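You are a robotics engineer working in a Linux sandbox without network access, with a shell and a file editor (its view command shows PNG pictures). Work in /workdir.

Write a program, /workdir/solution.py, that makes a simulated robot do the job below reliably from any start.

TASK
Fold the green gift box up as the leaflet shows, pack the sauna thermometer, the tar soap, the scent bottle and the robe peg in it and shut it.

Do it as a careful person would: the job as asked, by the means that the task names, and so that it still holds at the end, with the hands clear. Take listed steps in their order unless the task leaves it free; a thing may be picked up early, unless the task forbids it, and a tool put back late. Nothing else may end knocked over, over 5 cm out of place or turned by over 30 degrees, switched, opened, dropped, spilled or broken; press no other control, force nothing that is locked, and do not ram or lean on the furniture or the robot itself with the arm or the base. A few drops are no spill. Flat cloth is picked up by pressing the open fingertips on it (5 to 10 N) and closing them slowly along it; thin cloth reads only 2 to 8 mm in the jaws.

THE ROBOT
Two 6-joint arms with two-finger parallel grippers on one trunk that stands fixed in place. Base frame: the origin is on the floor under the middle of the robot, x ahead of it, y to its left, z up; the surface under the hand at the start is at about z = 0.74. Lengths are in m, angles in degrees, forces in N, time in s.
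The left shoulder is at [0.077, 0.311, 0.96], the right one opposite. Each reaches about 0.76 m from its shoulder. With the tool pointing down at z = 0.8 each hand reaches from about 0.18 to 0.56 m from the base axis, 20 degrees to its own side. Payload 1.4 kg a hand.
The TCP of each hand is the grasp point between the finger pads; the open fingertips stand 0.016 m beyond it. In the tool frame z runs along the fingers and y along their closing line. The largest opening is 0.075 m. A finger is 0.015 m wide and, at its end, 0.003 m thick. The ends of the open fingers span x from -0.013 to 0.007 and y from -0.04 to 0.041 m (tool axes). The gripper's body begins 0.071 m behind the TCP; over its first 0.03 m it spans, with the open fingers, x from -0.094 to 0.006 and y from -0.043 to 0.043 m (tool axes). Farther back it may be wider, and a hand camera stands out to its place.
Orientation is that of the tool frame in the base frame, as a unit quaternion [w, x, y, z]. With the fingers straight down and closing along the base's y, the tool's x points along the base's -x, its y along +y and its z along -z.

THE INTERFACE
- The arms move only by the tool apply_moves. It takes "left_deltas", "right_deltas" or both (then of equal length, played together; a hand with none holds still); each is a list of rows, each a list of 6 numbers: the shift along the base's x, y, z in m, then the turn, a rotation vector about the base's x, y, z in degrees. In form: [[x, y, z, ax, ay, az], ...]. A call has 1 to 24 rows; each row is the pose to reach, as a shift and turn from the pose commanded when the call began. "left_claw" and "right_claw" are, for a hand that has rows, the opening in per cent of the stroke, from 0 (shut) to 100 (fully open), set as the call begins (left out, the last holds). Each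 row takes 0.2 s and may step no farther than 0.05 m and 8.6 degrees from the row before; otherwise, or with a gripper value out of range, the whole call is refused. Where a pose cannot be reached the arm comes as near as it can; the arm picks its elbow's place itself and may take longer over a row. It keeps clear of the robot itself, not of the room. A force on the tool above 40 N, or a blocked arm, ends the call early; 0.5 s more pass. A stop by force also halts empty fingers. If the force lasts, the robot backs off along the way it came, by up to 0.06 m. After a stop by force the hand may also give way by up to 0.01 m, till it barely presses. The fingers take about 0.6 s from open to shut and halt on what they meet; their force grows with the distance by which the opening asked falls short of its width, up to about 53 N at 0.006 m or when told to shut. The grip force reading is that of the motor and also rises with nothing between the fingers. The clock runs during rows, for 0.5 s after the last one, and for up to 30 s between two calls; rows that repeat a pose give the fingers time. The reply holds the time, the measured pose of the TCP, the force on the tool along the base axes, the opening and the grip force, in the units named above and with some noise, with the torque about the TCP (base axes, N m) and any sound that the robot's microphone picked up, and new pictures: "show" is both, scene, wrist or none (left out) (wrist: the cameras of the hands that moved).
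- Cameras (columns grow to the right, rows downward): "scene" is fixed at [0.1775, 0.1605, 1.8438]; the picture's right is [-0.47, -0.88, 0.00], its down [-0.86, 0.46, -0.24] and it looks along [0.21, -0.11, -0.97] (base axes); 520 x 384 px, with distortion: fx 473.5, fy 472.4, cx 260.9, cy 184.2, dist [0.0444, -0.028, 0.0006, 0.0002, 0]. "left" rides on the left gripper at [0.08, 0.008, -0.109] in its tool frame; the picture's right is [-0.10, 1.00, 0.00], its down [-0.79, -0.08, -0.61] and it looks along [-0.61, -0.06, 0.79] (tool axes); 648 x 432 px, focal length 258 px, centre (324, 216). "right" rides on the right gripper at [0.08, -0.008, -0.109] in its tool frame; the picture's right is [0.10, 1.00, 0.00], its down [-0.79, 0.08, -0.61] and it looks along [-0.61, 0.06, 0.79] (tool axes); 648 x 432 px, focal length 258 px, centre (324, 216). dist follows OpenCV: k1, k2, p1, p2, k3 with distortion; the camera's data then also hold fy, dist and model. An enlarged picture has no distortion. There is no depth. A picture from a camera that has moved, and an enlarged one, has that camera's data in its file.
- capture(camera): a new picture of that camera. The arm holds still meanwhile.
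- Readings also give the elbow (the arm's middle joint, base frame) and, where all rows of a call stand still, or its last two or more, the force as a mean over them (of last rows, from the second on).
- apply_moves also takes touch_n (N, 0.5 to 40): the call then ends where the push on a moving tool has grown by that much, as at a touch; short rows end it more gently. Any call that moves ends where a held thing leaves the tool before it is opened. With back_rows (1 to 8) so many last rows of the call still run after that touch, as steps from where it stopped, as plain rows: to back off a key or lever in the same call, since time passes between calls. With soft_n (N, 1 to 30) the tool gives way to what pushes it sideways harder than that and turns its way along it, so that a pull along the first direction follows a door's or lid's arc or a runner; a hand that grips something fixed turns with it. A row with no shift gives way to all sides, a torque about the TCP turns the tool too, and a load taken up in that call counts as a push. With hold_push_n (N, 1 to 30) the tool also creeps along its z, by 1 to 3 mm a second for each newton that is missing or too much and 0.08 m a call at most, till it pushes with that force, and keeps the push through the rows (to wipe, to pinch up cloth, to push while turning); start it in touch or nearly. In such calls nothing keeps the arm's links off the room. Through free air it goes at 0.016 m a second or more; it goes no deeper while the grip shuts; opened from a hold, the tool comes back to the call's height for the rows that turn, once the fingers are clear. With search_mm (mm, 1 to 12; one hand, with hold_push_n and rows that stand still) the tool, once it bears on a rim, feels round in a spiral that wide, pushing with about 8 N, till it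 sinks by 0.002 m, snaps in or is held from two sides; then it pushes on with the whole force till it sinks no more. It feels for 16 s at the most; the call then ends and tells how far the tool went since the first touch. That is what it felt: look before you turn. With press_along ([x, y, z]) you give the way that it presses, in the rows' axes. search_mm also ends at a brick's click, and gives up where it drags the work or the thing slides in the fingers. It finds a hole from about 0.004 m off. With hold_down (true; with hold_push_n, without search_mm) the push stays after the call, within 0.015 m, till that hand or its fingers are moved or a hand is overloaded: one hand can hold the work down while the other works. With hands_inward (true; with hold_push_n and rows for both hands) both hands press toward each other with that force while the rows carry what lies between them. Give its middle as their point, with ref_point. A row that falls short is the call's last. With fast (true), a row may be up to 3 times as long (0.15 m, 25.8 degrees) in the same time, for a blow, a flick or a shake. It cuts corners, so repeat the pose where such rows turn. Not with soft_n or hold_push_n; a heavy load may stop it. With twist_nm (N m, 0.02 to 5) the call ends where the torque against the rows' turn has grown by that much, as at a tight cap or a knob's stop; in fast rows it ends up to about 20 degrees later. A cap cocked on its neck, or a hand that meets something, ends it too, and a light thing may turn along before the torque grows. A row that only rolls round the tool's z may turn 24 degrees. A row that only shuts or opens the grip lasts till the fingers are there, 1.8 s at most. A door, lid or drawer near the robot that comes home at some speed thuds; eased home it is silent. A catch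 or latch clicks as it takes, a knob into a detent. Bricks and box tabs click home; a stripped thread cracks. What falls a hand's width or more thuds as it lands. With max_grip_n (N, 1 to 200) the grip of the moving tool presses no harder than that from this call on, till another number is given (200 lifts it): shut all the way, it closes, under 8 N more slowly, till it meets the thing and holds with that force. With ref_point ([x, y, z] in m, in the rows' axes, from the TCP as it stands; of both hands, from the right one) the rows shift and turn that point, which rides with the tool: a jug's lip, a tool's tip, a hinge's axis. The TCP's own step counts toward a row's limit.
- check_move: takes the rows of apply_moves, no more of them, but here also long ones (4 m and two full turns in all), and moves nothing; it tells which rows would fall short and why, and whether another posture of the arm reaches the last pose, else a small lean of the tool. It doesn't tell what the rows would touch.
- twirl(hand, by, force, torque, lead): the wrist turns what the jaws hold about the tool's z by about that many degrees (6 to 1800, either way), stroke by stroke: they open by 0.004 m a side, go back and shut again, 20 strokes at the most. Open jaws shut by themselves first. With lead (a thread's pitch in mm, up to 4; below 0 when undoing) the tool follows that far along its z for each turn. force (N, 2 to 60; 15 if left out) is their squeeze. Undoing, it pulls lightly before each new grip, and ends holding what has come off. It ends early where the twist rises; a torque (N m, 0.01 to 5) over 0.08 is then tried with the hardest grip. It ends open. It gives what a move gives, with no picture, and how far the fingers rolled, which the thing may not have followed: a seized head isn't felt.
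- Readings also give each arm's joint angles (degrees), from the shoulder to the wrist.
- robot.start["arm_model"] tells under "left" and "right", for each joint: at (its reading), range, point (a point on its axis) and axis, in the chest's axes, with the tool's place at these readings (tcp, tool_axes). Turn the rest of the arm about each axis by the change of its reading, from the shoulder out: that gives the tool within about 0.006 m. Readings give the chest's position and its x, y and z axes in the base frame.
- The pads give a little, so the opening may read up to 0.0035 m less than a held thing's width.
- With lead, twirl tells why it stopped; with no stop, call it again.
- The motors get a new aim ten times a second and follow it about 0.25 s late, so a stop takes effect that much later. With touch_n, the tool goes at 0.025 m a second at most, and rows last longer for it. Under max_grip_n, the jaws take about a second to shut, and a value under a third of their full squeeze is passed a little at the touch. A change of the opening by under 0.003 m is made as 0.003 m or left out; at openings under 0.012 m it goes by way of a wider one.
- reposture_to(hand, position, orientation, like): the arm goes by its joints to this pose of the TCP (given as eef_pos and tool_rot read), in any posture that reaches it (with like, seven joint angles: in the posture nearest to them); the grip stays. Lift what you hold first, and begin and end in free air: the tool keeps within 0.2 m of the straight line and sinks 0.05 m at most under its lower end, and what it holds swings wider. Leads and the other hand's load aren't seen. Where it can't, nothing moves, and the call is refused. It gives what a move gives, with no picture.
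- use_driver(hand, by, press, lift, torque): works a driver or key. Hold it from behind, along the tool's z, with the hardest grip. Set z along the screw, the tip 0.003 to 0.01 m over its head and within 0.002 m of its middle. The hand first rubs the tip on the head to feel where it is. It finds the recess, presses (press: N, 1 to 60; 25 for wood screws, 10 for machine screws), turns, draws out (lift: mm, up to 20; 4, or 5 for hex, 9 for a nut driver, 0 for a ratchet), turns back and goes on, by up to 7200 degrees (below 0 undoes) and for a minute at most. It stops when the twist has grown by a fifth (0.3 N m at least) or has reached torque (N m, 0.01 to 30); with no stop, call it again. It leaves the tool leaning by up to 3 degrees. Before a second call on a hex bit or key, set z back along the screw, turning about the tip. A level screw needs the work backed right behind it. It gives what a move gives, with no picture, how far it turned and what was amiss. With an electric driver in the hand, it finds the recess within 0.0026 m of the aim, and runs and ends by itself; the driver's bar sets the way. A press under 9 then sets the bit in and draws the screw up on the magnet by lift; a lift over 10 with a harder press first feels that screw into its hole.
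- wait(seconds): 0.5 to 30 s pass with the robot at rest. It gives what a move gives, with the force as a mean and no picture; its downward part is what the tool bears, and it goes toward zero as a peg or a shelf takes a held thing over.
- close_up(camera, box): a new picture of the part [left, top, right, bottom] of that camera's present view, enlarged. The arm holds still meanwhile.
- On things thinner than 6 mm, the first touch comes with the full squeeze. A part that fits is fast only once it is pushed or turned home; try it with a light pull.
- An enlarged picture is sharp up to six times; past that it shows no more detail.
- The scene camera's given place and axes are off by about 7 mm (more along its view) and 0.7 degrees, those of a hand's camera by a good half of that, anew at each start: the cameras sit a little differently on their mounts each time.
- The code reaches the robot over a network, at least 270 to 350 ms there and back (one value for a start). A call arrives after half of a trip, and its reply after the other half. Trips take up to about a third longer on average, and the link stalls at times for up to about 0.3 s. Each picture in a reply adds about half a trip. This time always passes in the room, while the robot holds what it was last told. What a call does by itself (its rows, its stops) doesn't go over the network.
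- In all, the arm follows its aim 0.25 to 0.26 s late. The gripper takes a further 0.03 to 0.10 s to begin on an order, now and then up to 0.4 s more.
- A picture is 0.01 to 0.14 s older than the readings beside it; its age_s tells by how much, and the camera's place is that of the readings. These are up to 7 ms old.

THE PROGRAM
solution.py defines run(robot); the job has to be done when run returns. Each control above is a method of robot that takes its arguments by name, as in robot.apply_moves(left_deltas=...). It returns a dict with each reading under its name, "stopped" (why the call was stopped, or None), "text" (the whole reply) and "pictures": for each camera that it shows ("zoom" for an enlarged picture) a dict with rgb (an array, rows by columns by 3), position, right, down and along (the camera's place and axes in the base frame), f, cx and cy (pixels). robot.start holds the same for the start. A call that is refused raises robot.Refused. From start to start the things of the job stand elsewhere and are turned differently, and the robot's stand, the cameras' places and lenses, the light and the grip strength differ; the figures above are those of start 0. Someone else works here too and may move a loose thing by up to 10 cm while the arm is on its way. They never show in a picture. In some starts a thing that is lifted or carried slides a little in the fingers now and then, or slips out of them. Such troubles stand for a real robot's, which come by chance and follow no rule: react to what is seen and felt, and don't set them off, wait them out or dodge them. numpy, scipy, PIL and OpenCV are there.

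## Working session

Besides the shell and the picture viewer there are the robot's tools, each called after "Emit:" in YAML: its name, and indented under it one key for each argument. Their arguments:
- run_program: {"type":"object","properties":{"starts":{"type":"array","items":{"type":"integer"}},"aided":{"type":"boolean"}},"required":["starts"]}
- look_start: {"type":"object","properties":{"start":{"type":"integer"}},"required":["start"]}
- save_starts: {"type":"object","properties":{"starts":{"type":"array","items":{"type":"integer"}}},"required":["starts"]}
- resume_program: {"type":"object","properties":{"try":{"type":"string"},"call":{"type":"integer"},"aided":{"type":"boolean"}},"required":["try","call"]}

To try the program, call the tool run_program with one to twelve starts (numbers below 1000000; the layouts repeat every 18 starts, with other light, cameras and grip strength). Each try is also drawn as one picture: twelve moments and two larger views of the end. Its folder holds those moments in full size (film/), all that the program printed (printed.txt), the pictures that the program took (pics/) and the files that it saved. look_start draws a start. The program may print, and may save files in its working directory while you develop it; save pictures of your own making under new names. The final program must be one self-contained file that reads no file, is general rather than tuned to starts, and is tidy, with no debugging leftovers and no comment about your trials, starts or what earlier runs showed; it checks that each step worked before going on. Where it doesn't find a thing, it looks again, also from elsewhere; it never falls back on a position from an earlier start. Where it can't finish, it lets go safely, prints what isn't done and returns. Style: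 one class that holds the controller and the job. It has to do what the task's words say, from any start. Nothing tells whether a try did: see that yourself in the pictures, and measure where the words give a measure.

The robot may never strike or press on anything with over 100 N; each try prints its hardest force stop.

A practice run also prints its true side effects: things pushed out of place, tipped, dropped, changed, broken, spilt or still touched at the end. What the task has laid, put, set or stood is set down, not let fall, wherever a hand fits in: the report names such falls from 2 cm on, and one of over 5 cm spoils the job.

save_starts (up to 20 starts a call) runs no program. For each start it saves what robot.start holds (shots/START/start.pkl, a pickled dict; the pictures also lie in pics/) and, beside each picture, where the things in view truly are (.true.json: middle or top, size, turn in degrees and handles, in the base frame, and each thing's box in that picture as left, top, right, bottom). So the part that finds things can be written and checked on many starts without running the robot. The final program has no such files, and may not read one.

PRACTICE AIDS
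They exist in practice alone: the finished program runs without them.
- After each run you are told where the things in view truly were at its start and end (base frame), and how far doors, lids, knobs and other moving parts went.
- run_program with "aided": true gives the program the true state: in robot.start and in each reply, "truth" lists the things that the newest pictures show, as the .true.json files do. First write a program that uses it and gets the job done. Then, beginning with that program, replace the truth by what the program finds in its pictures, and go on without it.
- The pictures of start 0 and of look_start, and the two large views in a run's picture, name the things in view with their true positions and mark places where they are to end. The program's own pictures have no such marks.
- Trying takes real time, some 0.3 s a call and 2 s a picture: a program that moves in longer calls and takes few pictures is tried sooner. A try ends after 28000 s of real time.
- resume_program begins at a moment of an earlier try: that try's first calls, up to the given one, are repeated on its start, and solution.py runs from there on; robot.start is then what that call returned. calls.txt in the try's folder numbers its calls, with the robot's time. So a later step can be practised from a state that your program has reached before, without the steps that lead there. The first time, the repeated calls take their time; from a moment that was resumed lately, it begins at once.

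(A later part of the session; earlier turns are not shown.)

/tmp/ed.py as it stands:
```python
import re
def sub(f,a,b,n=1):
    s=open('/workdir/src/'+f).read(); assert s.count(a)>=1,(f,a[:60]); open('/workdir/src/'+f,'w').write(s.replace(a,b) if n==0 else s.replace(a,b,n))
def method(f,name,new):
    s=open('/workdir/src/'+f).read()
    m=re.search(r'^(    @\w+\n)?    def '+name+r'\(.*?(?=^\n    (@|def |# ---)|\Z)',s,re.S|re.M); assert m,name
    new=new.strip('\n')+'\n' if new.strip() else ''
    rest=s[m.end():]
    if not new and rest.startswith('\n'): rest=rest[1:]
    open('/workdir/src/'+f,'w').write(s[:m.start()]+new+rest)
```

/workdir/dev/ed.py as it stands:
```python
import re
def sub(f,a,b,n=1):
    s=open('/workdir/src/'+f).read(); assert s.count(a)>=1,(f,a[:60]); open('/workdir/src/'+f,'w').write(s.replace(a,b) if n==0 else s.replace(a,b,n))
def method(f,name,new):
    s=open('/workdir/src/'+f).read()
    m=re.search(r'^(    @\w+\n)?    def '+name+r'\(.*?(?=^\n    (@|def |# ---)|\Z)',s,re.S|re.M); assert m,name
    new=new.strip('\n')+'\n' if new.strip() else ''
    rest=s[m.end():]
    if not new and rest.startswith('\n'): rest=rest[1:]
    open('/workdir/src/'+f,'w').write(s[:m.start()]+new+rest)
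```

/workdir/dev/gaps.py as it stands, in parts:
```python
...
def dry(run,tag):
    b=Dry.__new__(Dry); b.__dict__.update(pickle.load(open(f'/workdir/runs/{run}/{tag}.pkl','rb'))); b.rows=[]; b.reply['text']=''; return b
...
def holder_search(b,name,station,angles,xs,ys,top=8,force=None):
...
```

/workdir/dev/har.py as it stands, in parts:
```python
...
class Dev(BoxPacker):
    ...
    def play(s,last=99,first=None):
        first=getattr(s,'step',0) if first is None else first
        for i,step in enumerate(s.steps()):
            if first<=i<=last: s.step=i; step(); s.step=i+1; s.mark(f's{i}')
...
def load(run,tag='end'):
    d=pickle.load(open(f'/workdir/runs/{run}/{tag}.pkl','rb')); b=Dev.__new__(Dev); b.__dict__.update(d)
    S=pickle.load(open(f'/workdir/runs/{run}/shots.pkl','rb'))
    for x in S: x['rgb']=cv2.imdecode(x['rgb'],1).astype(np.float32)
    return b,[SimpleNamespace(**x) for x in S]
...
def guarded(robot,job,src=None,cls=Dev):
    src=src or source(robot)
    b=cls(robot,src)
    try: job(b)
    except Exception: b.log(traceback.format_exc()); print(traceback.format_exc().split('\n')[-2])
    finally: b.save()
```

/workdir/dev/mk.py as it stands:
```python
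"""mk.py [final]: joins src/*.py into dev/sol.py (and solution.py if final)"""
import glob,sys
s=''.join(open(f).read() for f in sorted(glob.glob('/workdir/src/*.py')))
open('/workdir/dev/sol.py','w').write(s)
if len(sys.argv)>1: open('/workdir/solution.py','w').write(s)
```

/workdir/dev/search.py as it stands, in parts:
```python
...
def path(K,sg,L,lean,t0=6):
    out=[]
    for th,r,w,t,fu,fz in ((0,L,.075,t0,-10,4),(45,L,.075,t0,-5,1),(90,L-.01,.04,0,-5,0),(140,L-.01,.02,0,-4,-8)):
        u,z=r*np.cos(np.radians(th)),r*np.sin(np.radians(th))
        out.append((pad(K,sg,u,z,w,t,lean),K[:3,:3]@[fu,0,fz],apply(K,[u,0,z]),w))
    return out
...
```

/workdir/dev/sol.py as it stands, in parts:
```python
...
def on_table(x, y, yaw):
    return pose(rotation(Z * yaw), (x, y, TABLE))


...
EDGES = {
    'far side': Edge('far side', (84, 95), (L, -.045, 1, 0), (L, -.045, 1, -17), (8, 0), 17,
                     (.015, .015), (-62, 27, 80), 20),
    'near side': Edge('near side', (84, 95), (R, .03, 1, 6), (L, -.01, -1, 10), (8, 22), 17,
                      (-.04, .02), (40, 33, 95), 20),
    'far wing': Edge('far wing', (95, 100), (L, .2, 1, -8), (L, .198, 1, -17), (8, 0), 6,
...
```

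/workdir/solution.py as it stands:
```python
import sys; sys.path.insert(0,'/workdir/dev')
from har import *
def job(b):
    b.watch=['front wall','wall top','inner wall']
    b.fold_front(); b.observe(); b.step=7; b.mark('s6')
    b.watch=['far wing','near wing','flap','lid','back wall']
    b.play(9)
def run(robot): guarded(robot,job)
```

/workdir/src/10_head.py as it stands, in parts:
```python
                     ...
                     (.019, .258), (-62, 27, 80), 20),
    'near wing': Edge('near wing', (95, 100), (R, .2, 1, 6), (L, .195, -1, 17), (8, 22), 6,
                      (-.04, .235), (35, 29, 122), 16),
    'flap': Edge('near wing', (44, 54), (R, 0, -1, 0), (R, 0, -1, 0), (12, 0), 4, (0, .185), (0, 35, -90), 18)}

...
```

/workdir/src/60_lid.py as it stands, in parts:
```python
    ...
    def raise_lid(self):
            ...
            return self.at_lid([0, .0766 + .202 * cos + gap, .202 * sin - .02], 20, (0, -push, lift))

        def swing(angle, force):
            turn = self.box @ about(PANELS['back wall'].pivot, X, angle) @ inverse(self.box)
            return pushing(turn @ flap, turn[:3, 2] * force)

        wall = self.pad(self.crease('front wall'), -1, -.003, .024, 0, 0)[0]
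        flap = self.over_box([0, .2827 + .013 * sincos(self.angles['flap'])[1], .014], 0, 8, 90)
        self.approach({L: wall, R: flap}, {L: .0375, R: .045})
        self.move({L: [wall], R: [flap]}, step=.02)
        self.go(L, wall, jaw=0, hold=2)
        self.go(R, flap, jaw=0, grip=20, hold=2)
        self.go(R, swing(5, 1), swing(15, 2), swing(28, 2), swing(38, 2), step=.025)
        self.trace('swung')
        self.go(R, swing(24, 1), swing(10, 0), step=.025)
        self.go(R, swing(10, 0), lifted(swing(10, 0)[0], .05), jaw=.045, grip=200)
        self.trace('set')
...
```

```bash
cd /workdir && N=130 tools/lg
```

```text
== 088_start0
[358 817s] seen box 0.351,0.200,180 fw=89 wt=92 iw=87 ns=91 nfe=90 nbe=91 fs=91 ffe=89 fbe=88 fw=8
[361 827s] swee49 8 0 0 0 -0 b [0 -1] r[4 0 1]w0
[362 830s] swee50 9 0 0 0 -0 b [0 -1] l[0 0 0]w75 r[2 -1 3]w0
[363 831s] swee56 24 0 0 0 -0 b [0 -1] l[-1 1 -1]w75 r[2 -1 3]w0
[364 833s] swee56 71 0 0 -0 -0 b [0 -1] l[-6 0 2]w75 r[2 -1 3]w0
[365 835s] swee60 129 0 0 -0 -0 b [0 -1] l[8 0 0]w30 r[1 0 3]w0
[366 836s] swee60 164 0 0 -0 -0 b [0 -1] l[5 0 0]w30 r[1 0 3]w0
[367 837s] swee60 172 0 0 -0 -0 b [0 -1] l[6 0 -4]w30 r[1 0 3]w0
[369 844s] swee70 100 0 0 -0 -0 b [0 -1] l[1 0 0]w30 r[1 -1 3]w0
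[370 846s] swee72 100 0 0 0 -0 b [0 -1] r[0 0 3]w0
[373 851s] seen box 0.351,0.201,180 fw=89 wt=92 iw=87 ns=91 nfe=90 nbe=91 fs=91 ffe=89 fbe=88 fw=100
[376 859s] shif20 100 0 0 0 -0 b [0 0] l[0 -1 -1]w30
[377 861s] shif21 100 0 0 -0 0 b [0 2] l[2 0 -3]w9
[378 863s] shif22 100 0 0 0 0 b [-29 -27] l[2 -1 -2]w9
[379 865s] shif24 100 0 0 0 -0 b [-1 2] l[2 -2 -2]w28
[380 866s] shif25 100 0 0 0 -0 b [-1 2] l[1 -2 1]w28
[383 871s] seen box 0.381,0.228,175 fw=89 wt=91 iw=88 ns=91 nfe=90 nbe=91 fs=91 ffe=89 fbe=88 fw=100
[386 880s] nip:06 100 0 0 0 -0 b [0 0] r[1 2 1]w66
[387 882s] nip:07 100 0 0 0 -0 b [1 0] r[4 2 1]w64
[388 883s] nip:08 100 0 0 0 -0 b [2 0] r[4 3 1]w59
[389 885s] nip:10 100 12 0 0 -0 b [2 0] r[2 1 -1]w42
[390 888s] nip:12 100 12 0 0 -0 b [2 0] r[1 1 0]w75
[393 892s] seen box 0.378,0.228,175 fw=89 wt=91 iw=88 ns=91 nfe=90 nbe=91 nw=12 fs=91 ffe=89 fbe=88 fw=100
[396 901s] swee49 101 12 0 0 -0 b [0 0] r[2 1 7]w0
[397 903s] TEXT ['stopped in row 9 (right hand): the force on the tool passed its limit at 40 N (the readings are from after the stop); the commanded pose is now the measured one'] rows 9 fold_edge:12
[397 903s] swee50 106 13 0 0 -0 b [-4 2] l[0 0 0]w75 r[0 0 0]w0
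[397 903s] TROUBLE stopped in row 9 (right hand): the force on the tool passed its limit at 40 N (the readings are from after the stop); the commanded pose is now the measured one | fold:1287>sweep:12
[398 904s] let_73 100 13 0 0 -0 b [-4 2] l[0 0 0]w75
[399 906s] let_76 100 13 0 0 -0 b [-4 2] l[1 -1 1]w75
[400 908s] let_73 99 13 0 0 -0 b [-6 4] r[1 -3 4]w20
[401 910s] let_76 98 13 0 0 -0 b [-6 4] r[-2 5 -6]w20
[407 921s] seen box 0.385,0.224,176 fw=89 wt=91 iw=88 ns=91 nfe=90 nbe=91 nw=13 fs=91 ffe=89 fbe=88 fw=98
[410 929s] swee49 98 13 0 0 -0 b [0 0] r[1 0 7]w0
[411 932s] swee50 124 12 0 0 -0 b [-11 2] l[-11 0 3]w75 r[4 0 0]w0
[412 933s] swee56 124 31 0 0 -0 b [-11 2] l[-9 0 2]w75 r[4 0 0]w0
[413 935s] swee56 125 49 0 0 -0 b [-12 2] l[7 0 -4]w75 r[4 0 0]w0
[414 937s] swee60 125 81 0 0 -0 b [-13 1] l[4 -2 -1]w30 r[3 0 0]w0
[415 938s] swee60 125 73 0 0 -0 b [-15 1] l[14 -5 -6]w30 r[1 0 0]w0
[416 940s] swee60 125 63 0 0 -0 b [-17 0] l[17 -12 -13]w30 r[1 0 0]w0
[417 941s] swee60 125 63 0 0 -0 b [-17 0] l[18 -11 -10]w30 r[1 0 0]w0
[419 948s] swee70 125 40 0 0 -0 b [-19 0] l[0 0 2]w30 r[1 0 1]w0
[420 950s] swee72 100 40 0 0 -0 b [-19 0] r[1 0 0]w0
[423 953s] seen box 0.403,0.222,175 fw=89 wt=91 iw=88 ns=91 nfe=90 nbe=91 nw=40 fs=91 ffe=89 fbe=88 fw=100
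[426 961s] shif20 100 40 0 0 -0 b [0 0] l[0 -1 -1]w30
[427 963s] shif21 100 40 0 -0 0 b [0 3] l[3 0 -3]w9
[428 965s] shif22 100 40 0 0 -0 b [20 -4] l[-1 -1 0]w9
[429 967s] shif24 100 40 0 0 -0 b [-4 2] l[-2 -1 1]w28
[430 968s] shif25 100 40 0 0 -0 b [-4 2] l[1 -2 1]w28
[433 973s] seen box 0.384,0.228,175 fw=89 wt=90 iw=89 ns=91 nfe=90 nbe=91 nw=40 fs=91 ffe=89 fbe=88 fw=100
[436 981s] swee49 101 40 0 0 -0 b [0 0] r[2 0 7]w0
[437 983s] swee50 130 62 0 0 -0 b [-6 2] l[-19 2 5]w75 r[10 2 0]w0
[438 985s] swee56 130 72 0 0 -0 b [-6 2] l[-12 2 1]w75 r[11 2 0]w0
[439 986s] swee56 130 79 0 0 -0 b [-6 2] l[-6 1 0]w75 r[10 2 0]w0
[440 988s] swee60 130 86 0 0 -0 b [-11 0] l[5 -2 -2]w31 r[9 1 0]w0
[441 990s] swee60 130 74 0 0 -0 b [-15 0] l[15 -5 -6]w31 r[7 0 0]w0
[442 991s] swee60 128 68 0 0 -0 b [-21 -2] l[14 -11 -14]w31 r[6 -1 0]w0
[443 992s] swee60 128 67 0 0 -0 b [-21 -2] l[17 -12 -10]w30 r[5 0 0]w0
[445 999s] swee70 128 46 0 0 -0 b [-22 -2] l[2 0 2]w30 r[5 0 1]w0
[446 1001s] swee72 100 46 0 0 -0 b [-22 -2] r[1 -1 0]w0
[449 1004s] seen box 0.405,0.228,173 fw=89 wt=90 iw=89 ns=91 nfe=90 nbe=91 nw=46 fs=91 ffe=89 fbe=88 fw=100
[452 1012s] shif20 100 46 0 0 -0 b [0 0] l[0 0 0]w30
[453 1014s] shif21 100 46 0 -0 0 b [0 3] l[2 0 -3]w9
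[454 1016s] shif22 100 46 0 0 -0 b [23 2] l[-1 -1 0]w9
[455 1018s] shif24 100 46 0 0 -0 b [-3 1] l[0 -1 0]w28
[456 1019s] shif25 100 46 0 0 -0 b [-3 1] l[0 -2 1]w28
[459 1024s] seen box 0.383,0.229,175 fw=89 wt=89 iw=90 ns=91 nfe=90 nbe=91 nw=46 fs=91 ffe=89 fbe=88 fw=100
[462 1032s] swee49 100 46 0 0 -0 b [0 0] r[1 1 6]w0
[463 1033s] swee50 127 49 0 0 -0 b [-7 2] l[-11 0 2]w75 r[6 2 0]w0
[464 1035s] swee56 128 71 0 0 -0 b [-7 2] l[-14 1 2]w75 r[6 2 0]w0
[465 1036s] swee56 128 79 0 0 -0 b [-7 2] l[-9 2 1]w75 r[6 2 0]w0
[466 1038s] swee60 128 90 0 0 -0 b [-9 1] l[2 -1 -1]w30 r[5 1 0]w0
[467 1040s] swee60 128 72 0 0 -0 b [-11 1] l[16 -5 -9]w30 r[4 1 0]w0
[468 1041s] TEXT ['stopped in row 2 (left hand): the force on the tool passed its limit at 40 N (the readings are from after the stop); the commanded pose is now the measured one'] rows 2 fold_edge:12
[468 1041s] swee60 105 66 0 0 -0 b [-12 1] l[0 0 0]w30 r[-1 0 1]w0
[468 1041s] TROUBLE stopped in row 2 (left hand): the force on the tool passed its limit at 40 N (the readings are from after the stop); the commanded pose is now the measured one | fold:1287>sweep:12
[469 1042s] let_73 100 63 0 -0 -0 b [-13 1] l[-7 1 4]w50
[470 1044s] let_76 100 49 0 -0 0 b [-15 0] l[0 -2 2]w50
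[471 1046s] let_73 100 49 0 0 -0 b [-16 1] r[3 -5 6]w20
[472 1048s] let_76 100 49 0 0 -0 b [-16 1] r[0 2 -3]w20
[478 1059s] seen box 0.398,0.226,176 fw=89 wt=89 iw=90 ns=91 nfe=90 nbe=91 nw=49 fs=91 ffe=89 fbe=88 fw=100
[481 1067s] shif20 100 49 0 0 -0 b [0 0] l[0 2 -1]w30
[482 1069s] shif21 100 49 0 -0 -0 b [0 5] l[0 2 -2]w9
[483 1071s] shif22 100 49 0 -0 -1 b [17 2] l[-1 1 0]w9
[484 1073s] shif24 100 49 0 0 -0 b [-1 5] l[0 1 1]w28
[485 1074s] shif25 100 49 0 0 -0 b [-1 5] l[0 1 1]w28
[488 1079s] seen box 0.381,0.225,175 fw=89 wt=88 iw=91 ns=91 nfe=90 nbe=91 nw=49 fs=91 ffe=89 fbe=88 fw=100
[491 1087s] swee49 98 49 0 0 -0 b [0 0] r[0 0 7]w0
[492 1089s] swee50 125 50 0 0 -0 b [-9 3] l[-12 1 1]w75 r[3 1 0]w0
[493 1090s] swee56 126 79 0 0 -0 b [-9 3] l[-10 0 2]w75 r[3 1 0]w0
[494 1092s] swee60 126 90 0 0 -0 b [-11 2] l[1 -2 0]w30 r[3 1 0]w0
[495 1094s] swee60 126 71 0 0 -0 b [-13 2] l[14 -7 -10]w30 r[1 1 0]w0
[496 1095s] swee60 126 66 0 0 -0 b [-13 2] l[18 -10 -10]w30 r[2 1 0]w0
[498 1102s] swee70 126 50 0 0 -0 b [-15 1] l[1 0 1]w30 r[1 1 1]w0
[499 1104s] swee72 100 50 0 0 -0 b [-15 1] r[2 0 0]w0
[502 1107s] seen box 0.396,0.223,175 fw=89 wt=88 iw=91 ns=91 nfe=90 nbe=91 nw=50 fs=91 ffe=89 fbe=88 fw=100
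[505 1115s] shif20 100 50 0 0 -0 b [0 0] l[0 -1 -1]w30
[506 1117s] shif21 100 50 0 -0 0 b [0 3] l[2 -1 -2]w9
[507 1119s] shif22 100 50 0 0 -0 b [14 -5] l[-1 -2 0]w9
[508 1121s] shif24 100 50 0 0 -0 b [-3 1] l[-1 -3 0]w28
[509 1122s] shif25 100 50 0 0 -0 b [-3 1] l[0 -2 1]w28
[512 1127s] seen box 0.383,0.229,175 fw=89 wt=87 iw=92 ns=91 nfe=90 nbe=91 nw=50 fs=91 ffe=89 fbe=88 fw=100
[515 1135s] swee49 101 50 0 0 -0 b [0 0] r[2 0 7]w0
[516 1137s] swee50 130 54 0 0 -0 b [-4 2] l[-9 1 1]w75 r[12 2 0]w0
[517 1138s] swee56 130 81 0 0 -0 b [-4 2] l[-7 1 0]w75 r[12 2 0]w0
[518 1140s] swee60 130 95 0 0 -0 b [-8 0] l[3 -2 -1]w30 r[11 1 0]w0
[519 1142s] swee60 130 130 0 0 -0 b [-9 0] l[0 -2 3]w30 r[10 1 0]w0
[520 1143s] swee60 130 165 0 0 -0 b [-9 0] l[-3 -1 0]w29 r[10 1 0]w0
[522 1150s] swee70 130 95 0 0 -0 b [-9 0] l[1 0 2]w30 r[10 1 0]w0
[523 1152s] swee72 100 95 0 0 -0 b [-9 0] r[2 -1 1]w0
[526 1155s] seen box 0.391,0.228,175 fw=89 wt=87 iw=92 ns=91 nfe=90 nbe=91 nw=95 fs=91 ffe=89 fbe=88 fw=100
[529 1163s] shif20 100 95 0 0 -0 b [0 0] l[0 -1 -1]w30
[530 1165s] shif21 100 95 0 -0 0 b [0 3] l[1 0 -3]w9
[531 1167s] shif22 100 95 0 0 -0 b [10 2] l[-1 0 0]w9
[532 1169s] shif24 100 95 0 0 -0 b [-1 3] l[0 0 1]w28
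[533 1170s] shif25 100 95 0 0 -0 b [-1 3] l[0 -1 1]w28
[536 1175s] seen box 0.381,0.227,175 fw=89 wt=86 iw=93 ns=91 nfe=90 nbe=91 nw=95 fs=91 ffe=89 fbe=88 fw=100
[539 1184s] nip:06 100 95 0 0 -0 b [0 0] r[3 1 -2]w66
[540 1186s] nip:07 100 95 0 0 -0 b [0 2] r[3 1 -1]w56
[541 1188s] nip:08 100 95 0 0 -0 b [0 2] r[3 1 -1]w55
[542 1190s] nip:10 100 95 39 0 -0 b [0 2] r[3 6 0]w49
[543 1193s] nip:12 100 95 14 -0 -0 b [0 2] r[0 2 0]w75
[546 1197s] seen box 0.381,0.225,175 fw=89 wt=86 iw=93 flap=14 ns=91 nfe=90 nbe=91 nw=95 fs=91 ffe=89 fbe=88 fw=100
[549 1206s] swee49 100 95 14 0 -0 b [0 0] l[2 0 0]w0
[550 1209s] swee50 100 95 13 0 -0 b [0 0] r[1 -1 1]w75 l[2 0 0]w0
[551 1210s] swee56 100 95 34 0 -0 b [0 0] r[0 0 2]w75 l[2 0 0]w0
[552 1212s] swee56 100 95 77 0 -0 b [0 0] r[0 1 3]w75 l[2 0 0]w0
[553 1214s] swee60 100 95 105 0 -0 b [0 0] r[0 -2 2]w31 l[2 0 0]w0
[555 1220s] swee70 100 95 60 0 -0 b [0 0] r[-2 3 0]w30 l[2 -1 0]w0
[556 1222s] swee72 100 95 60 0 -0 b [0 0] l[2 1 2]w0
[559 1227s] seen box 0.381,0.225,175 fw=89 wt=86 iw=93 flap=60 ns=91 nfe=90 nbe=91 nw=95 fs=91 ffe=89 fbe=88 fw=100
s6@338 s7@373 s8@526 s9@559 end@559 
```

```bash
cd /workdir && cat dev/gaps.py; grep -n "near\|wing" runs/06[5-9]_start0/solution.py runs/07[0-6]_start0/solution.py | cut -c1-260 | head -30
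```

```text
import sys; sys.path.insert(0,'/workdir/dev')
from har import *
def cmdq(b,h,q,w):
    t,sag=b.loads(h,q,w); return q+t*(MOTOR_GIVE+GEAR_GIVE)
def gap(b,ql,qr):
    A,B=b.body(L,ql),b.body(R,qr)
    d=np.linalg.norm(A[:,None,:3]-B[:,:3],axis=2)-A[:,None,3]-B[:,3]; i,j=np.unravel_index(d.argmin(),d.shape); return d.min(),i,j
class Dry(Dev):
    """runs actions without the robot, noting the least gaps"""
    def log(s,*a): pass
    def send(s,paths,options):
        for pts in zip(*paths.values()):
            for h,(q,w) in zip(paths,pts): s.arms[h].joints=q; s.arms[h].wrench=w
            real={h:a.joints for h,a in s.arms.items()}; cmd={h:cmdq(s,h,a.joints,a.wrench) for h,a in s.arms.items()}
            s.rows.append((real,cmd,where()))
        for h,a in s.arms.items():
            if a.name+'_claw' in options: a.width=options[a.name+'_claw']/100*STROKE
    def tip(s,h): return s.goal(h)
    def wait(s,t): pass
    def check_box(s,h): pass
    def trace(s,t): pass
    def measure(s,p): pass
    def photo(s,h): pass
    def report(s,by=lambda w:w.split('>')[0]):
        o={}
        for real,cmd,w in s.rows:
            v=[gap(s,real[L],real[R])[0],gap(s,cmd[L],cmd[R])[0],*(s.clearance(h,real[h]) for h in (L,R)),*(s.clearance(h,cmd[h]) for h in (L,R))]
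            o[by(w)]=np.minimum(o.get(by(w),9),v)
        return o
def dry(run,tag):
    b=Dry.__new__(Dry); b.__dict__.update(pickle.load(open(f'/workdir/runs/{run}/{tag}.pkl','rb'))); b.rows=[]; b.reply['text']=''; return b
def box_points(angles,skip=()):
    F=panel_frames(angles); P=[]
    for n,(k,p) in enumerate(PANELS.items()):
        if k in skip: continue
        q=apply(F[k],RIM[RIM_PANEL==n]+Z*CARD/2); P.append(q[q[:,2]>.008])
    return np.vstack(P)
def shut_spheres(width):
    S=SPHERES.copy(); n=np.sum(S[:,2]>-.07); S[:n,1]-=np.sign(S[:n,1])*(.075-width)/2; return S
def box_gap(b,T,P,width=0):
    S=shut_spheres(width); c=apply(inverse(b.box)@T,S[:,:3])
    return (np.linalg.norm(c[:,None]-P,axis=2)-S[:,3:]).min() if len(P) else 1
def holder_search(b,name,station,angles,xs,ys,top=8,force=None):
    rec=EDGES[name]; h=rec.sweep[0]; o=OTHER[h]; b.box=b.stations[station]; b.angles.update(angles); b.angles[name]=13; b.rows=[]
    b.sweep(name,160); rows=[r for r in b.rows if r[2].count('>')==1 and 'step' in r[2]]
    rows=[rows[i] for i in np.linspace(0,len(rows)-1,14).astype(int)]
    bodies=[(b.body(h,r[0][h]),b.body(h,r[1][h]),np.abs(r[1][o]-r[0][o]).max()) for r in rows]; mx=max(x[2] for x in bodies)
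    P=box_points(b.angles,(name,)); out=[]
    cands=[(rec.spot,rec.hold)]+[((x,y),(yaw,tilt,yaw+tw)) for x in xs for y in ys for yaw in range(-75,136,15) for tilt in (15,27,38) for tw in (-90,-45,0,45,90,135,180,225)]
    for k,(spot,hold) in enumerate(cands):
        if o==L: pass
        T=tool(apply(b.box,[*spot,CARD]),*hold); bg=box_gap(b,T,P)
        if k and bg<.006: continue
        c=apply(T,SPHERES[:,:3]); low=(c[:,2]-SPHERES[:,3])[SPHERES[:,2]<-.07].min()-TABLE
        if k and low<.02: continue
        q=b.solve(o,T,spare=8)
        if q is None: continue
        dq=cmdq(b,o,q,np.r_[0,0,-rec.force,0,0,0])-q; g=[]
        if np.abs(dq).max()>20 or ((q+dq<b.arms[o].limits[:,0]+3)|(q+dq>b.arms[o].limits[:,1]-3)).any(): continue
        A=b.body(o,q)
        def d(A,B): return (np.linalg.norm(A[:,None,:3]-B[:,:3],axis=2)-A[:,None,3]-B[:,3]).min()
        for real,cmd,f in bodies: g.append(min(d(A,real),d(b.body(o,q+dq*f/mx),cmd)))
        cl=min(b.clearance(o,q),b.clearance(o,q+dq)+.01)
        out.append((round(min(min(g),cl,bg+.01,.03)*1000-np.abs(dq[3:]).max()*.5,1),spot,hold,'gap',round(min(g)*1000),'box',round(bg*1000),'cl',round(cl*1000),'dq',dq.round()))
    print(name,'now',out[0])
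    for e in sorted(out[1:],key=lambda e:-e[0])[:top]: print(e)
runs/065_start0/solution.py:6:    nip2(C,L,'wingL',.2,1,lean=-8)
runs/065_start0/solution.py:8:    S=Sweep(C,L,R,'wingL',.198,1,-17,Th,20,8); S.come(); S.rise(); over2(S)
runs/065_start0/solution.py:9:    unhold(C,R); park(C,L,R); look(C); mark(C,'farwing')
runs/065_start0/solution.py:11:    nip2(C,R,'wingR',.2,1,lean=6); park(C,R)
runs/065_start0/solution.py:13:    S=Sweep(C,L,R,'wingR',.2,-1,10,Th,20,8); S.come(); S.rise(); over2(S)
runs/065_start0/solution.py:14:    unhold(C,R); park(C,L,R); look(C); mark(C,'nearwing')
runs/066_start0/solution.py:4:    C=begin(robot,'065_start0/farwing'); L,R=C.L,C.R
runs/066_start0/solution.py:7:      ('far wing',(.352,.199,180),L,R,'wingL',.198,1,-17,([19,258,3],-62,27,80)),
runs/066_start0/solution.py:8:      ('near side',(.379,.046,173),L,R,'sideR',-.01,-1,10,([-30,10,3],45,29,122)),
runs/066_start0/solution.py:9:      ('near side',(.379,.046,173),L,R,'sideR',-.01,-1,10,([-44,10,3],45,29,122)),
runs/066_start0/solution.py:10:      ('near side',(.379,.046,173),L,R,'sideR',-.03,-1,10,([-30,20,3],45,29,115)),
runs/066_start0/solution.py:11:      ('near side',(.379,.046,173),L,R,'sideR',-.03,-1,0,([-30,20,3],45,29,115)),
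runs/066_start0/solution.py:12:      ('near side',(.379,.046,173),L,R,'sideR',-.03,-1,-10,([-30,20,3],45,29,115)),
runs/066_start0/solution.py:13:      ('near side',(.379,.046,173),L,R,'sideR',-.03,-1,20,([-30,20,3],45,29,115)),
runs/066_start0/solution.py:14:      ('near side',(.379,.046,173),L,R,'sideR',-.03,-1,10,([-30,20,3],90,29,115)),
runs/066_start0/solution.py:15:      ('near side',(.379,.046,173),L,R,'sideR',-.03,-1,10,([-30,20,3],0,29,115)),
runs/066_start0/solution.py:16:      ('near side',(.379,.046,173),L,R,'sideR',-.03,-1,10,([-30,20,3],-50,29,100)),
runs/066_start0/solution.py:17:      ('near wing',(.38,.22,180),L,R,'wingR',.2,-1,10,([-45,238,3],45,29,122)),
runs/066_start0/solution.py:18:      ('near wing',(.38,.24,175),L,R,'wingR',.195,-1,10,([-30,260,3],45,29,115)),
runs/066_start0/solution.py:19:      ('near wing',(.38,.24,175),L,R,'wingR',.195,-1,10,([-30,260,3],0,29,115)),
runs/066_start0/solution.py:20:      ('near wing',(.38,.24,175),L,R,'wingR',.195,-1,10,([-30,260,3],-50,29,100)),
runs/066_start0/solution.py:21:      ('near wing',(.32,.18,195),R,L,'wingR',.24,1,-10,([-30,190,3],-45,29,-115)),
runs/066_start0/solution.py:22:      ('near wing',(.32,.18,195),R,L,'wingR',.24,1,-10,([-30,190,3],0,29,-115)),
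runs/066_start0/solution.py:23:      ('near wing',(.32,.18,195),R,L,'wingR',.24,1,10,([-30,190,3],0,29,-115)),
runs/067_start0/solution.py:4:    C=begin(robot,'065_start0/farwing'); L,R=C.L,C.R
runs/067_start0/solution.py:6:    nip2(C,R,'wingR',.2,1,lean=6,n=20,G=15); park(C,R)
runs/067_start0/solution.py:8:    S=Sweep(C,L,R,'wingR',.195,-1,15,Th,18,8); S.come(); S.rise(H=8); over2(S,end=165)
runs/067_start0/solution.py:9:    unhold(C,R); park(C,L,R); look(C); mark(C,'nearwing')
runs/068_start0/solution.py:4:    C=begin(robot,'065_start0/farwing'); L,R=C.L,C.R
runs/068_start0/solution.py:7:        nip3(C,R,'wingR',.2,1,lean=6)
```

```bash
cd /workdir && cat > /tmp/h.py <<'EOF'
from gaps import *
import sol
from multiprocessing import Pool
def f(a):
    import io,contextlib
    o=io.StringIO()
    with contextlib.redirect_stdout(o):
        b=dry('088_start0','s7')
        name,st,sw,rolls,ang,xs,ys=a
        b.stations['x']=on_table(*st)
        EDGES[name]=EDGES[name]._replace(sweep=sw,rolls=rolls)
        print(a[:4])
        try: holder_search(b,name,'x',ang,xs,ys,top=4)
        except Exception as e: print(e)
    return o.getvalue()
A=[]
for sw,rolls in (((L,.195,-1,17),(8,22)),((L,.195,-1,25),(8,22)),((L,.185,-1,25),(8,12))):
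    A.append(('near wing',(.38,.23,175),sw,rolls,{'far wing':100},(-.03,0,.03),(.235,.265)))
A.append(('far wing',(.35,.2,180),(L,.198,1,-17),(8,0),{'near wing':100,'far wing':0},(-.01,.019,.04),(.235,.265)))
print(os.cpu_count())
for r in Pool(4).map(f,A): print(r)
EOF
time tools/py /tmp/h.py
```

```text
2
('near wing', (0.38, 0.23, 175), ('left', 0.195, -1, 17), (8, 22))
near wing now ((3.7), (-0.04, 0.235), (35, 29, 122), 'gap', 30, 'box', -2, 'cl', 75, 'dq', ([ 0.,  5.,  2., -5.,  9., -2.]))
((26.1), (-0.03, 0.265), (30, 38, 75), 'gap', 30, 'box', 21, 'cl', 80, 'dq', ([ 0.,  5.,  3.,  7.,  8., -2.]))
((24.8), (0, 0.265), (-15, 38, 75), 'gap', 31, 'box', 42, 'cl', 49, 'dq', ([ 0.,  4.,  2.,  7., 10., -3.]))
((24.6), (-0.03, 0.265), (-15, 38, 75), 'gap', 35, 'box', 26, 'cl', 78, 'dq', ([ 0.,  5.,  2.,  7., 11., -3.]))
((23.7), (0, 0.265), (0, 38, 90), 'gap', 30, 'box', 26, 'cl', 78, 'dq', ([ 0.,  4.,  2.,  3., 12., -3.]))

('near wing', (0.38, 0.23, 175), ('left', 0.195, -1, 25), (8, 22))
near wing now ((3.7), (-0.04, 0.235), (35, 29, 122), 'gap', 35, 'box', -2, 'cl', 75, 'dq', ([ 0.,  5.,  2., -5.,  9., -2.]))
((26.1), (-0.03, 0.265), (30, 38, 75), 'gap', 38, 'box', 21, 'cl', 80, 'dq', ([ 0.,  5.,  3.,  7.,  8., -2.]))
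((24.9), (-0.03, 0.265), (-15, 27, 75), 'gap', 29, 'box', 20, 'cl', 87, 'dq', ([ 0.,  5.,  3.,  5.,  9., -2.]))
((24.8), (-0.03, 0.265), (15, 38, 60), 'gap', 32, 'box', 29, 'cl', 49, 'dq', ([ 0.,  5.,  3., 10.,  6., -2.]))
((24.8), (0, 0.265), (-15, 38, 75), 'gap', 39, 'box', 42, 'cl', 49, 'dq', ([ 0.,  4.,  2.,  7., 10., -3.]))

('near wing', (0.38, 0.23, 175), ('left', 0.185, -1, 25), (8, 12))
near wing now ((3.7), (-0.04, 0.235), (35, 29, 122), 'gap', 36, 'box', -2, 'cl', 75, 'dq', ([ 0.,  5.,  2., -5.,  9., -2.]))
((26.1), (-0.03, 0.265), (30, 38, 75), 'gap', 35, 'box', 21, 'cl', 80, 'dq', ([ 0.,  5.,  3.,  7.,  8., -2.]))
((26.0), (-0.03, 0.265), (120, 38, 120), 'gap', 31, 'box', 30, 'cl', 101, 'dq', ([ 0.,  5.,  2., -0.,  8.,  0.]))
((25.2), (-0.03, 0.265), (-15, 27, 75), 'gap', 39, 'box', 20, 'cl', 87, 'dq', ([ 0.,  5.,  3.,  5.,  9., -2.]))
((24.9), (-0.03, 0.265), (135, 38, 135), 'gap', 29, 'box', 23, 'cl', 76, 'dq', ([ 0.,  5.,  2., -4.,  7.,  0.]))

('far wing', (0.35, 0.2, 180), ('left', 0.198, 1, -17), (8, 0))
far wing now ((6.7), (0.019, 0.258), (-62, 27, 80), 'gap', 13, 'box', 57, 'cl', 66, 'dq', ([ 0.,  5.,  3.,  8., 14., -2.]))
((16.6), (0.04, 0.265), (-75, 27, 60), 'gap', 24, 'box', 33, 'cl', 31, 'dq', ([ 0.,  5.,  3., 14., 10., -2.]))
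((15.8), (0.019, 0.265), (-75, 27, 60), 'gap', 23, 'box', 49, 'cl', 51, 'dq', ([ 0.,  5.,  3., 13., 10., -2.]))
((8.8), (0.019, 0.265), (-60, 27, 75), 'gap', 15, 'box', 58, 'cl', 56, 'dq', ([ 0.,  5.,  3.,  9., 13., -2.]))
((7.9), (0.04, 0.265), (-60, 27, 75), 'gap', 14, 'box', 39, 'cl', 36, 'dq', ([ 0.,  4.,  3.,  9., 13., -2.]))

real	0m29.635s
user	0m50.324s
sys	0m6.110s
```

```bash
cd /workdir && cat > /tmp/e.py <<'EOF'
from ed import *
sub('10_head.py','''(L, .195, -1, 17), (8, 22), 6,
                      (-.04, .235), (35, 29, 122), 16)''','''(L, .195, -1, 20), (8, 22), 6,
                      (-.015, .26), (-10, 35, 78), 18)''')
sub('10_head.py',"(44, 54), (R, 0","(42, 50), (R, 0")
sub('60_lid.py','{L: .0375, R: .045}','{L: .028, R: .045}')
EOF
tools/py /tmp/e.py && python3 dev/mk.py && cat > solution.py <<'EOF'
import sys; sys.path.insert(0,'/workdir/dev')
from har import *
def job(b):
    b.watch=['far wing','near wing','flap','lid','back wall']
    b.play(9); b.watch=None
    b.play(14)
def run(robot): guarded(robot,job)
EOF
```

```text
(no output)
```

Emit:
resume_program:
  try: "088_start0"
  call: 373
  aided: true

```text
start 0: the program ran to its end; ended at 1317 s after 217 calls; force stops 0; side effects: none; picture: runs/089_start0/film.png
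truly, at the start (base frame, m): green gift box middle [0.347, 0.009, 0.741], turned -166.0 degrees; sauna thermometer middle [0.52, 0.206, 0.752], turned 115.0 degrees; green gift box inside top [0.348, 0.008, 0.743], turned -166.0 degrees; tar soap middle [0.466, 0.365, 0.752], turned -55.0 degrees; scent bottle middle [0.255, -0.38, 0.752], turned -120.0 degrees; robe peg middle [0.385, -0.379, 0.755], turned 104.0 degrees; green gift box lid middle [0.396, -0.191, 0.741], turned to 0.0 degrees (shut 90.0, open 0.0); green gift box right lid wing middle [0.285, -0.222, 0.741], turned to 0.0 degrees (shut 90.0, open 0.0); green gift box back wall middle [0.372, -0.094, 0.741], turned to -0.0 degrees (shut 90.0, open 0.0); green gift box right back ear middle [0.25, -0.123, 0.741], turned to 0.0 degrees (shut 90.0, open 0.0); green gift box lid flap middle [0.419, -0.284, 0.741], turned to 0.0 degrees (shut 90.0, open 0.0); green gift box left lid wing middle [0.509, -0.167, 0.741], turned to 0.0 degrees (shut 90.0, open 0.0); green gift box left back ear middle [0.494, -0.063, 0.741], turned to 0.0 degrees (shut 90.0, open 0.0); green gift box right side middle [0.225, -0.021, 0.741], turned to 0.0 degrees (shut 90.0, open 0.0); green gift box left side middle [0.469, 0.039, 0.741], turned to 0.0 degrees (shut 90.0, open 0.0); green gift box front wall middle [0.322, 0.112, 0.741], turned to -0.0 degrees (shut 90.0, open 0.0)
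truly, at the end (base frame, m): green gift box middle [0.352, 0.008, 0.741], turned -179.0 degrees; sauna thermometer middle [0.398, 0.006, 0.755], turned 90.0 degrees; green gift box inside top [0.352, 0.006, 0.743], turned -179.0 degrees; tar soap middle [0.34, -0.019, 0.755], turned -90.0 degrees; scent bottle middle [0.29, -0.002, 0.755], turned 91.0 degrees; robe peg middle [0.388, -0.411, 0.755], turned 113.0 degrees; green gift box lid flap middle [0.355, -0.286, 0.758], turned to 57.2 degrees (shut 90.0, open 0.0); green gift box right lid wing middle [0.26, -0.203, 0.76], turned to 98.9 degrees (shut 90.0, open 0.0); green gift box lid middle [0.354, -0.199, 0.742], turned to -0.0 degrees (shut 90.0, open 0.0); green gift box left lid wing middle [0.448, -0.201, 0.76], turned to 100.1 degrees (shut 90.0, open 0.0); green gift box wall top middle [0.351, 0.086, 0.79], turned to 90.0 degrees (shut 90.0, open 0.0); green gift box back wall middle [0.353, -0.098, 0.742], turned to 0.0 degrees (shut 90.0, open 0.0); green gift box front wall middle [0.351, 0.089, 0.766], turned to 89.4 degrees (shut 90.0, open 0.0); green gift box inner wall middle [0.351, 0.082, 0.766], turned to 89.1 degrees (shut 90.0, open 0.0); green gift box right back ear middle [0.279, -0.071, 0.765], turned to 91.2 degrees (shut 90.0, open 0.0); green gift box left back ear middle [0.427, -0.071, 0.765], turned to 88.0 degrees (shut 90.0, open 0.0)
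truly, parts that move: green gift box lid turns from 90 (shut) to 0 (open) degrees: 0 at the start, -0.3 to 0.2 on the way, -0 at the end; green gift box right lid wing turns from 90 (shut) to 0 (open) degrees: 0 at the start, 0 to 171.2 on the way, 98.9 at the end; green gift box back wall turns from 90 (shut) to 0 (open) degrees: -0 at the start, -0.1 to 1.5 on the way, 0 at the end; green gift box right back ear turns from 90 (shut) to 0 (open) degrees: 0 at the start, 0 to 91.5 on the way, 91.2 at the end; green gift box lid flap turns from 90 (shut) to 0 (open) degrees: 0 at the start, 0 to 101.9 on the way, 57.2 at the end; green gift box left lid wing turns from 90 (shut) to 0 (open) degrees: 0 at the start, 0 to 172 on the way, 100.1 at the end; green gift box left back ear turns from 90 (shut) to 0 (open) degrees: 0 at the start, 0 to 88.4 on the way, 88 at the end; green gift box right side turns from 90 (shut) to 0 (open) degrees: 0 at the start, 0 to 91.5 on the way, 91.4 at the end
sol.Unfinished: the scent bottle is nowhere to be seen
```

```bash
cd /workdir && N=130 V="shif" tools/lg
```

```text
== 089_start0
[383 871s] seen box 0.380,0.228,175 fw=89 wt=91 iw=88 ns=91 nfe=90 nbe=91 fs=91 ffe=89 fbe=88 fw=100
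[386 881s] nip:06 100 0 0 0 -0 b [0 0] r[1 1 1]w66
[387 882s] nip:07 100 0 0 0 -0 b [1 0] r[4 1 1]w64
[388 883s] nip:08 100 0 0 0 -0 b [2 0] r[3 1 1]w58
[389 886s] nip:10 100 13 0 0 -0 b [2 0] r[3 0 0]w44
[390 888s] nip:12 100 13 0 0 -0 b [2 0] r[1 0 0]w75
[393 893s] seen box 0.378,0.228,175 fw=89 wt=91 iw=88 ns=91 nfe=90 nbe=91 nw=13 fs=91 ffe=89 fbe=88 fw=100
[396 902s] swee49 100 13 0 0 -0 b [0 0] r[2 1 1]w0
[397 905s] swee50 100 12 0 0 -0 b [0 0] l[2 -2 1]w75 r[5 0 -1]w0
[398 906s] swee56 100 32 0 0 -0 b [0 0] l[3 -2 0]w75 r[5 0 -1]w0
[399 908s] swee56 100 61 0 0 -0 b [-1 0] l[14 -1 -3]w75 r[4 -1 0]w0
[400 910s] swee60 100 113 0 -0 -0 b [-1 0] l[3 -2 0]w31 r[3 -1 1]w0
[401 912s] swee60 100 148 0 -0 -0 b [-1 0] l[0 -2 -1]w30 r[2 0 1]w0
[402 913s] swee60 100 171 0 0 -0 b [-1 0] l[1 -1 -2]w30 r[2 0 1]w0
[404 920s] swee70 100 99 0 -0 -0 b [-1 0] l[0 0 1]w30 r[1 0 1]w0
[405 921s] swee72 100 99 0 -0 -0 b [-1 0] r[0 1 2]w0
[408 926s] seen box 0.379,0.228,175 fw=89 wt=91 iw=88 ns=91 nfe=90 nbe=91 nw=99 fs=91 ffe=89 fbe=88 fw=100
[411 936s] nip:06 100 99 0 -0 -0 b [0 0] r[2 1 -1]w66
[412 937s] nip:07 100 99 0 0 -0 b [0 1] r[3 2 -2]w59
[413 939s] nip:08 100 99 0 0 -0 b [0 2] r[2 2 -1]w55
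[414 941s] nip:10 100 99 38 -0 -0 b [0 1] r[1 6 0]w47
[415 944s] nip:12 100 99 15 -0 -0 b [0 1] r[-1 2 1]w75
[418 948s] seen box 0.379,0.226,175 fw=89 wt=91 iw=88 flap=15 ns=91 nfe=90 nbe=91 nw=99 fs=91 ffe=89 fbe=88 fw=100
[421 957s] swee49 100 99 15 0 -0 b [0 0] l[2 1 0]w0
[422 960s] swee50 100 99 14 0 -0 b [0 0] r[0 -1 1]w75 l[2 1 0]w0
[423 962s] swee56 100 99 34 0 -0 b [0 0] r[0 0 2]w75 l[2 1 0]w0
[424 964s] swee56 100 99 78 0 -0 b [0 0] r[-1 1 2]w75 l[2 1 0]w0
[425 965s] swee60 100 99 101 0 -0 b [0 0] r[0 -3 1]w30 l[2 1 0]w0
[427 972s] swee70 100 99 57 0 -0 b [0 0] r[-1 4 0]w30 l[2 0 0]w0
[428 974s] swee72 100 99 57 0 -0 b [0 0] l[3 2 2]w0
[431 979s] seen box 0.379,0.226,175 fw=89 wt=91 iw=88 flap=57 ns=91 nfe=90 nbe=91 nw=99 fs=91 ffe=89 fbe=88 fw=100
[441 1001s] seen box 0.351,0.001,180 fw=89 wt=90 iw=89 flap=57 ns=91 nfe=90 nbe=91 nw=99 fs=91 ffe=89 fbe=88 fw=100
[443 1007s] thing ometer 1 0.82 err -6,-6,0 at 0.30,0.44 tilt 0
[453 1030s] thing ometer 1 0.53 
[465 1049s] thing ometer 8 0.66 
[480 1080s] thing ometer 10 0.68 err 2,-3,-1 at 0.40,0.00 tilt 0
[483 1090s] seen box 0.352,0.002,180 fw=89 wt=90 iw=89 flap=57 ns=91 nfe=90 nbe=91 nw=99 fs=91 ffe=89 fbe=88 fw=100
[485 1096s] thing r soap 1 0.85 err -0,4,0 at 0.46,0.42 tilt 0
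[495 1119s] thing r soap 1 0.62 
[507 1138s] thing r soap 8 0.68 
[522 1169s] thing r soap 10 0.66 
[534 1194s] thing r soap 8 0.69 err -0,2,-1 at 0.34,-0.02 tilt 0
[537 1205s] seen box 0.352,0.002,180 fw=89 wt=90 iw=89 flap=57 ns=91 nfe=90 nbe=91 nw=99 fs=91 ffe=89 fbe=88 fw=100
[540 1216s] thing bottle 1 0.82 err 4,1,-0 at 0.28,-0.47 tilt 0
[551 1241s] thing bottle 1 0.55 
[563 1260s] thing bottle 8 0.47 
[578 1291s] thing bottle 10 0.49 
[590 1316s] thing bottle 8 0.50 
sol.Unfinished: the scent bottle is nowhere to be seen
s8@408 s9@431 s10@441 s11@483 s12@537 end@590 
```

```bash
cd /workdir && cat > /tmp/v.py <<'EOF'
from har import *
b,S=load('089_start0')
sel=[s for s in S if 'look_at' in s.where and 'search' not in s.where][1::2]+[s for s in S if 'observe' in s.where][-2:]+[S[-7]]
ims=[np.clip(s.rgb*1.2,0,255).astype(np.uint8) for s in sel]
cv2.imwrite('/tmp/m.png',np.vstack([np.hstack(ims[:3]),np.hstack(ims[3:6])])[...,::-1])
EOF
tools/py /tmp/v.py
```

```text
(no output)
```

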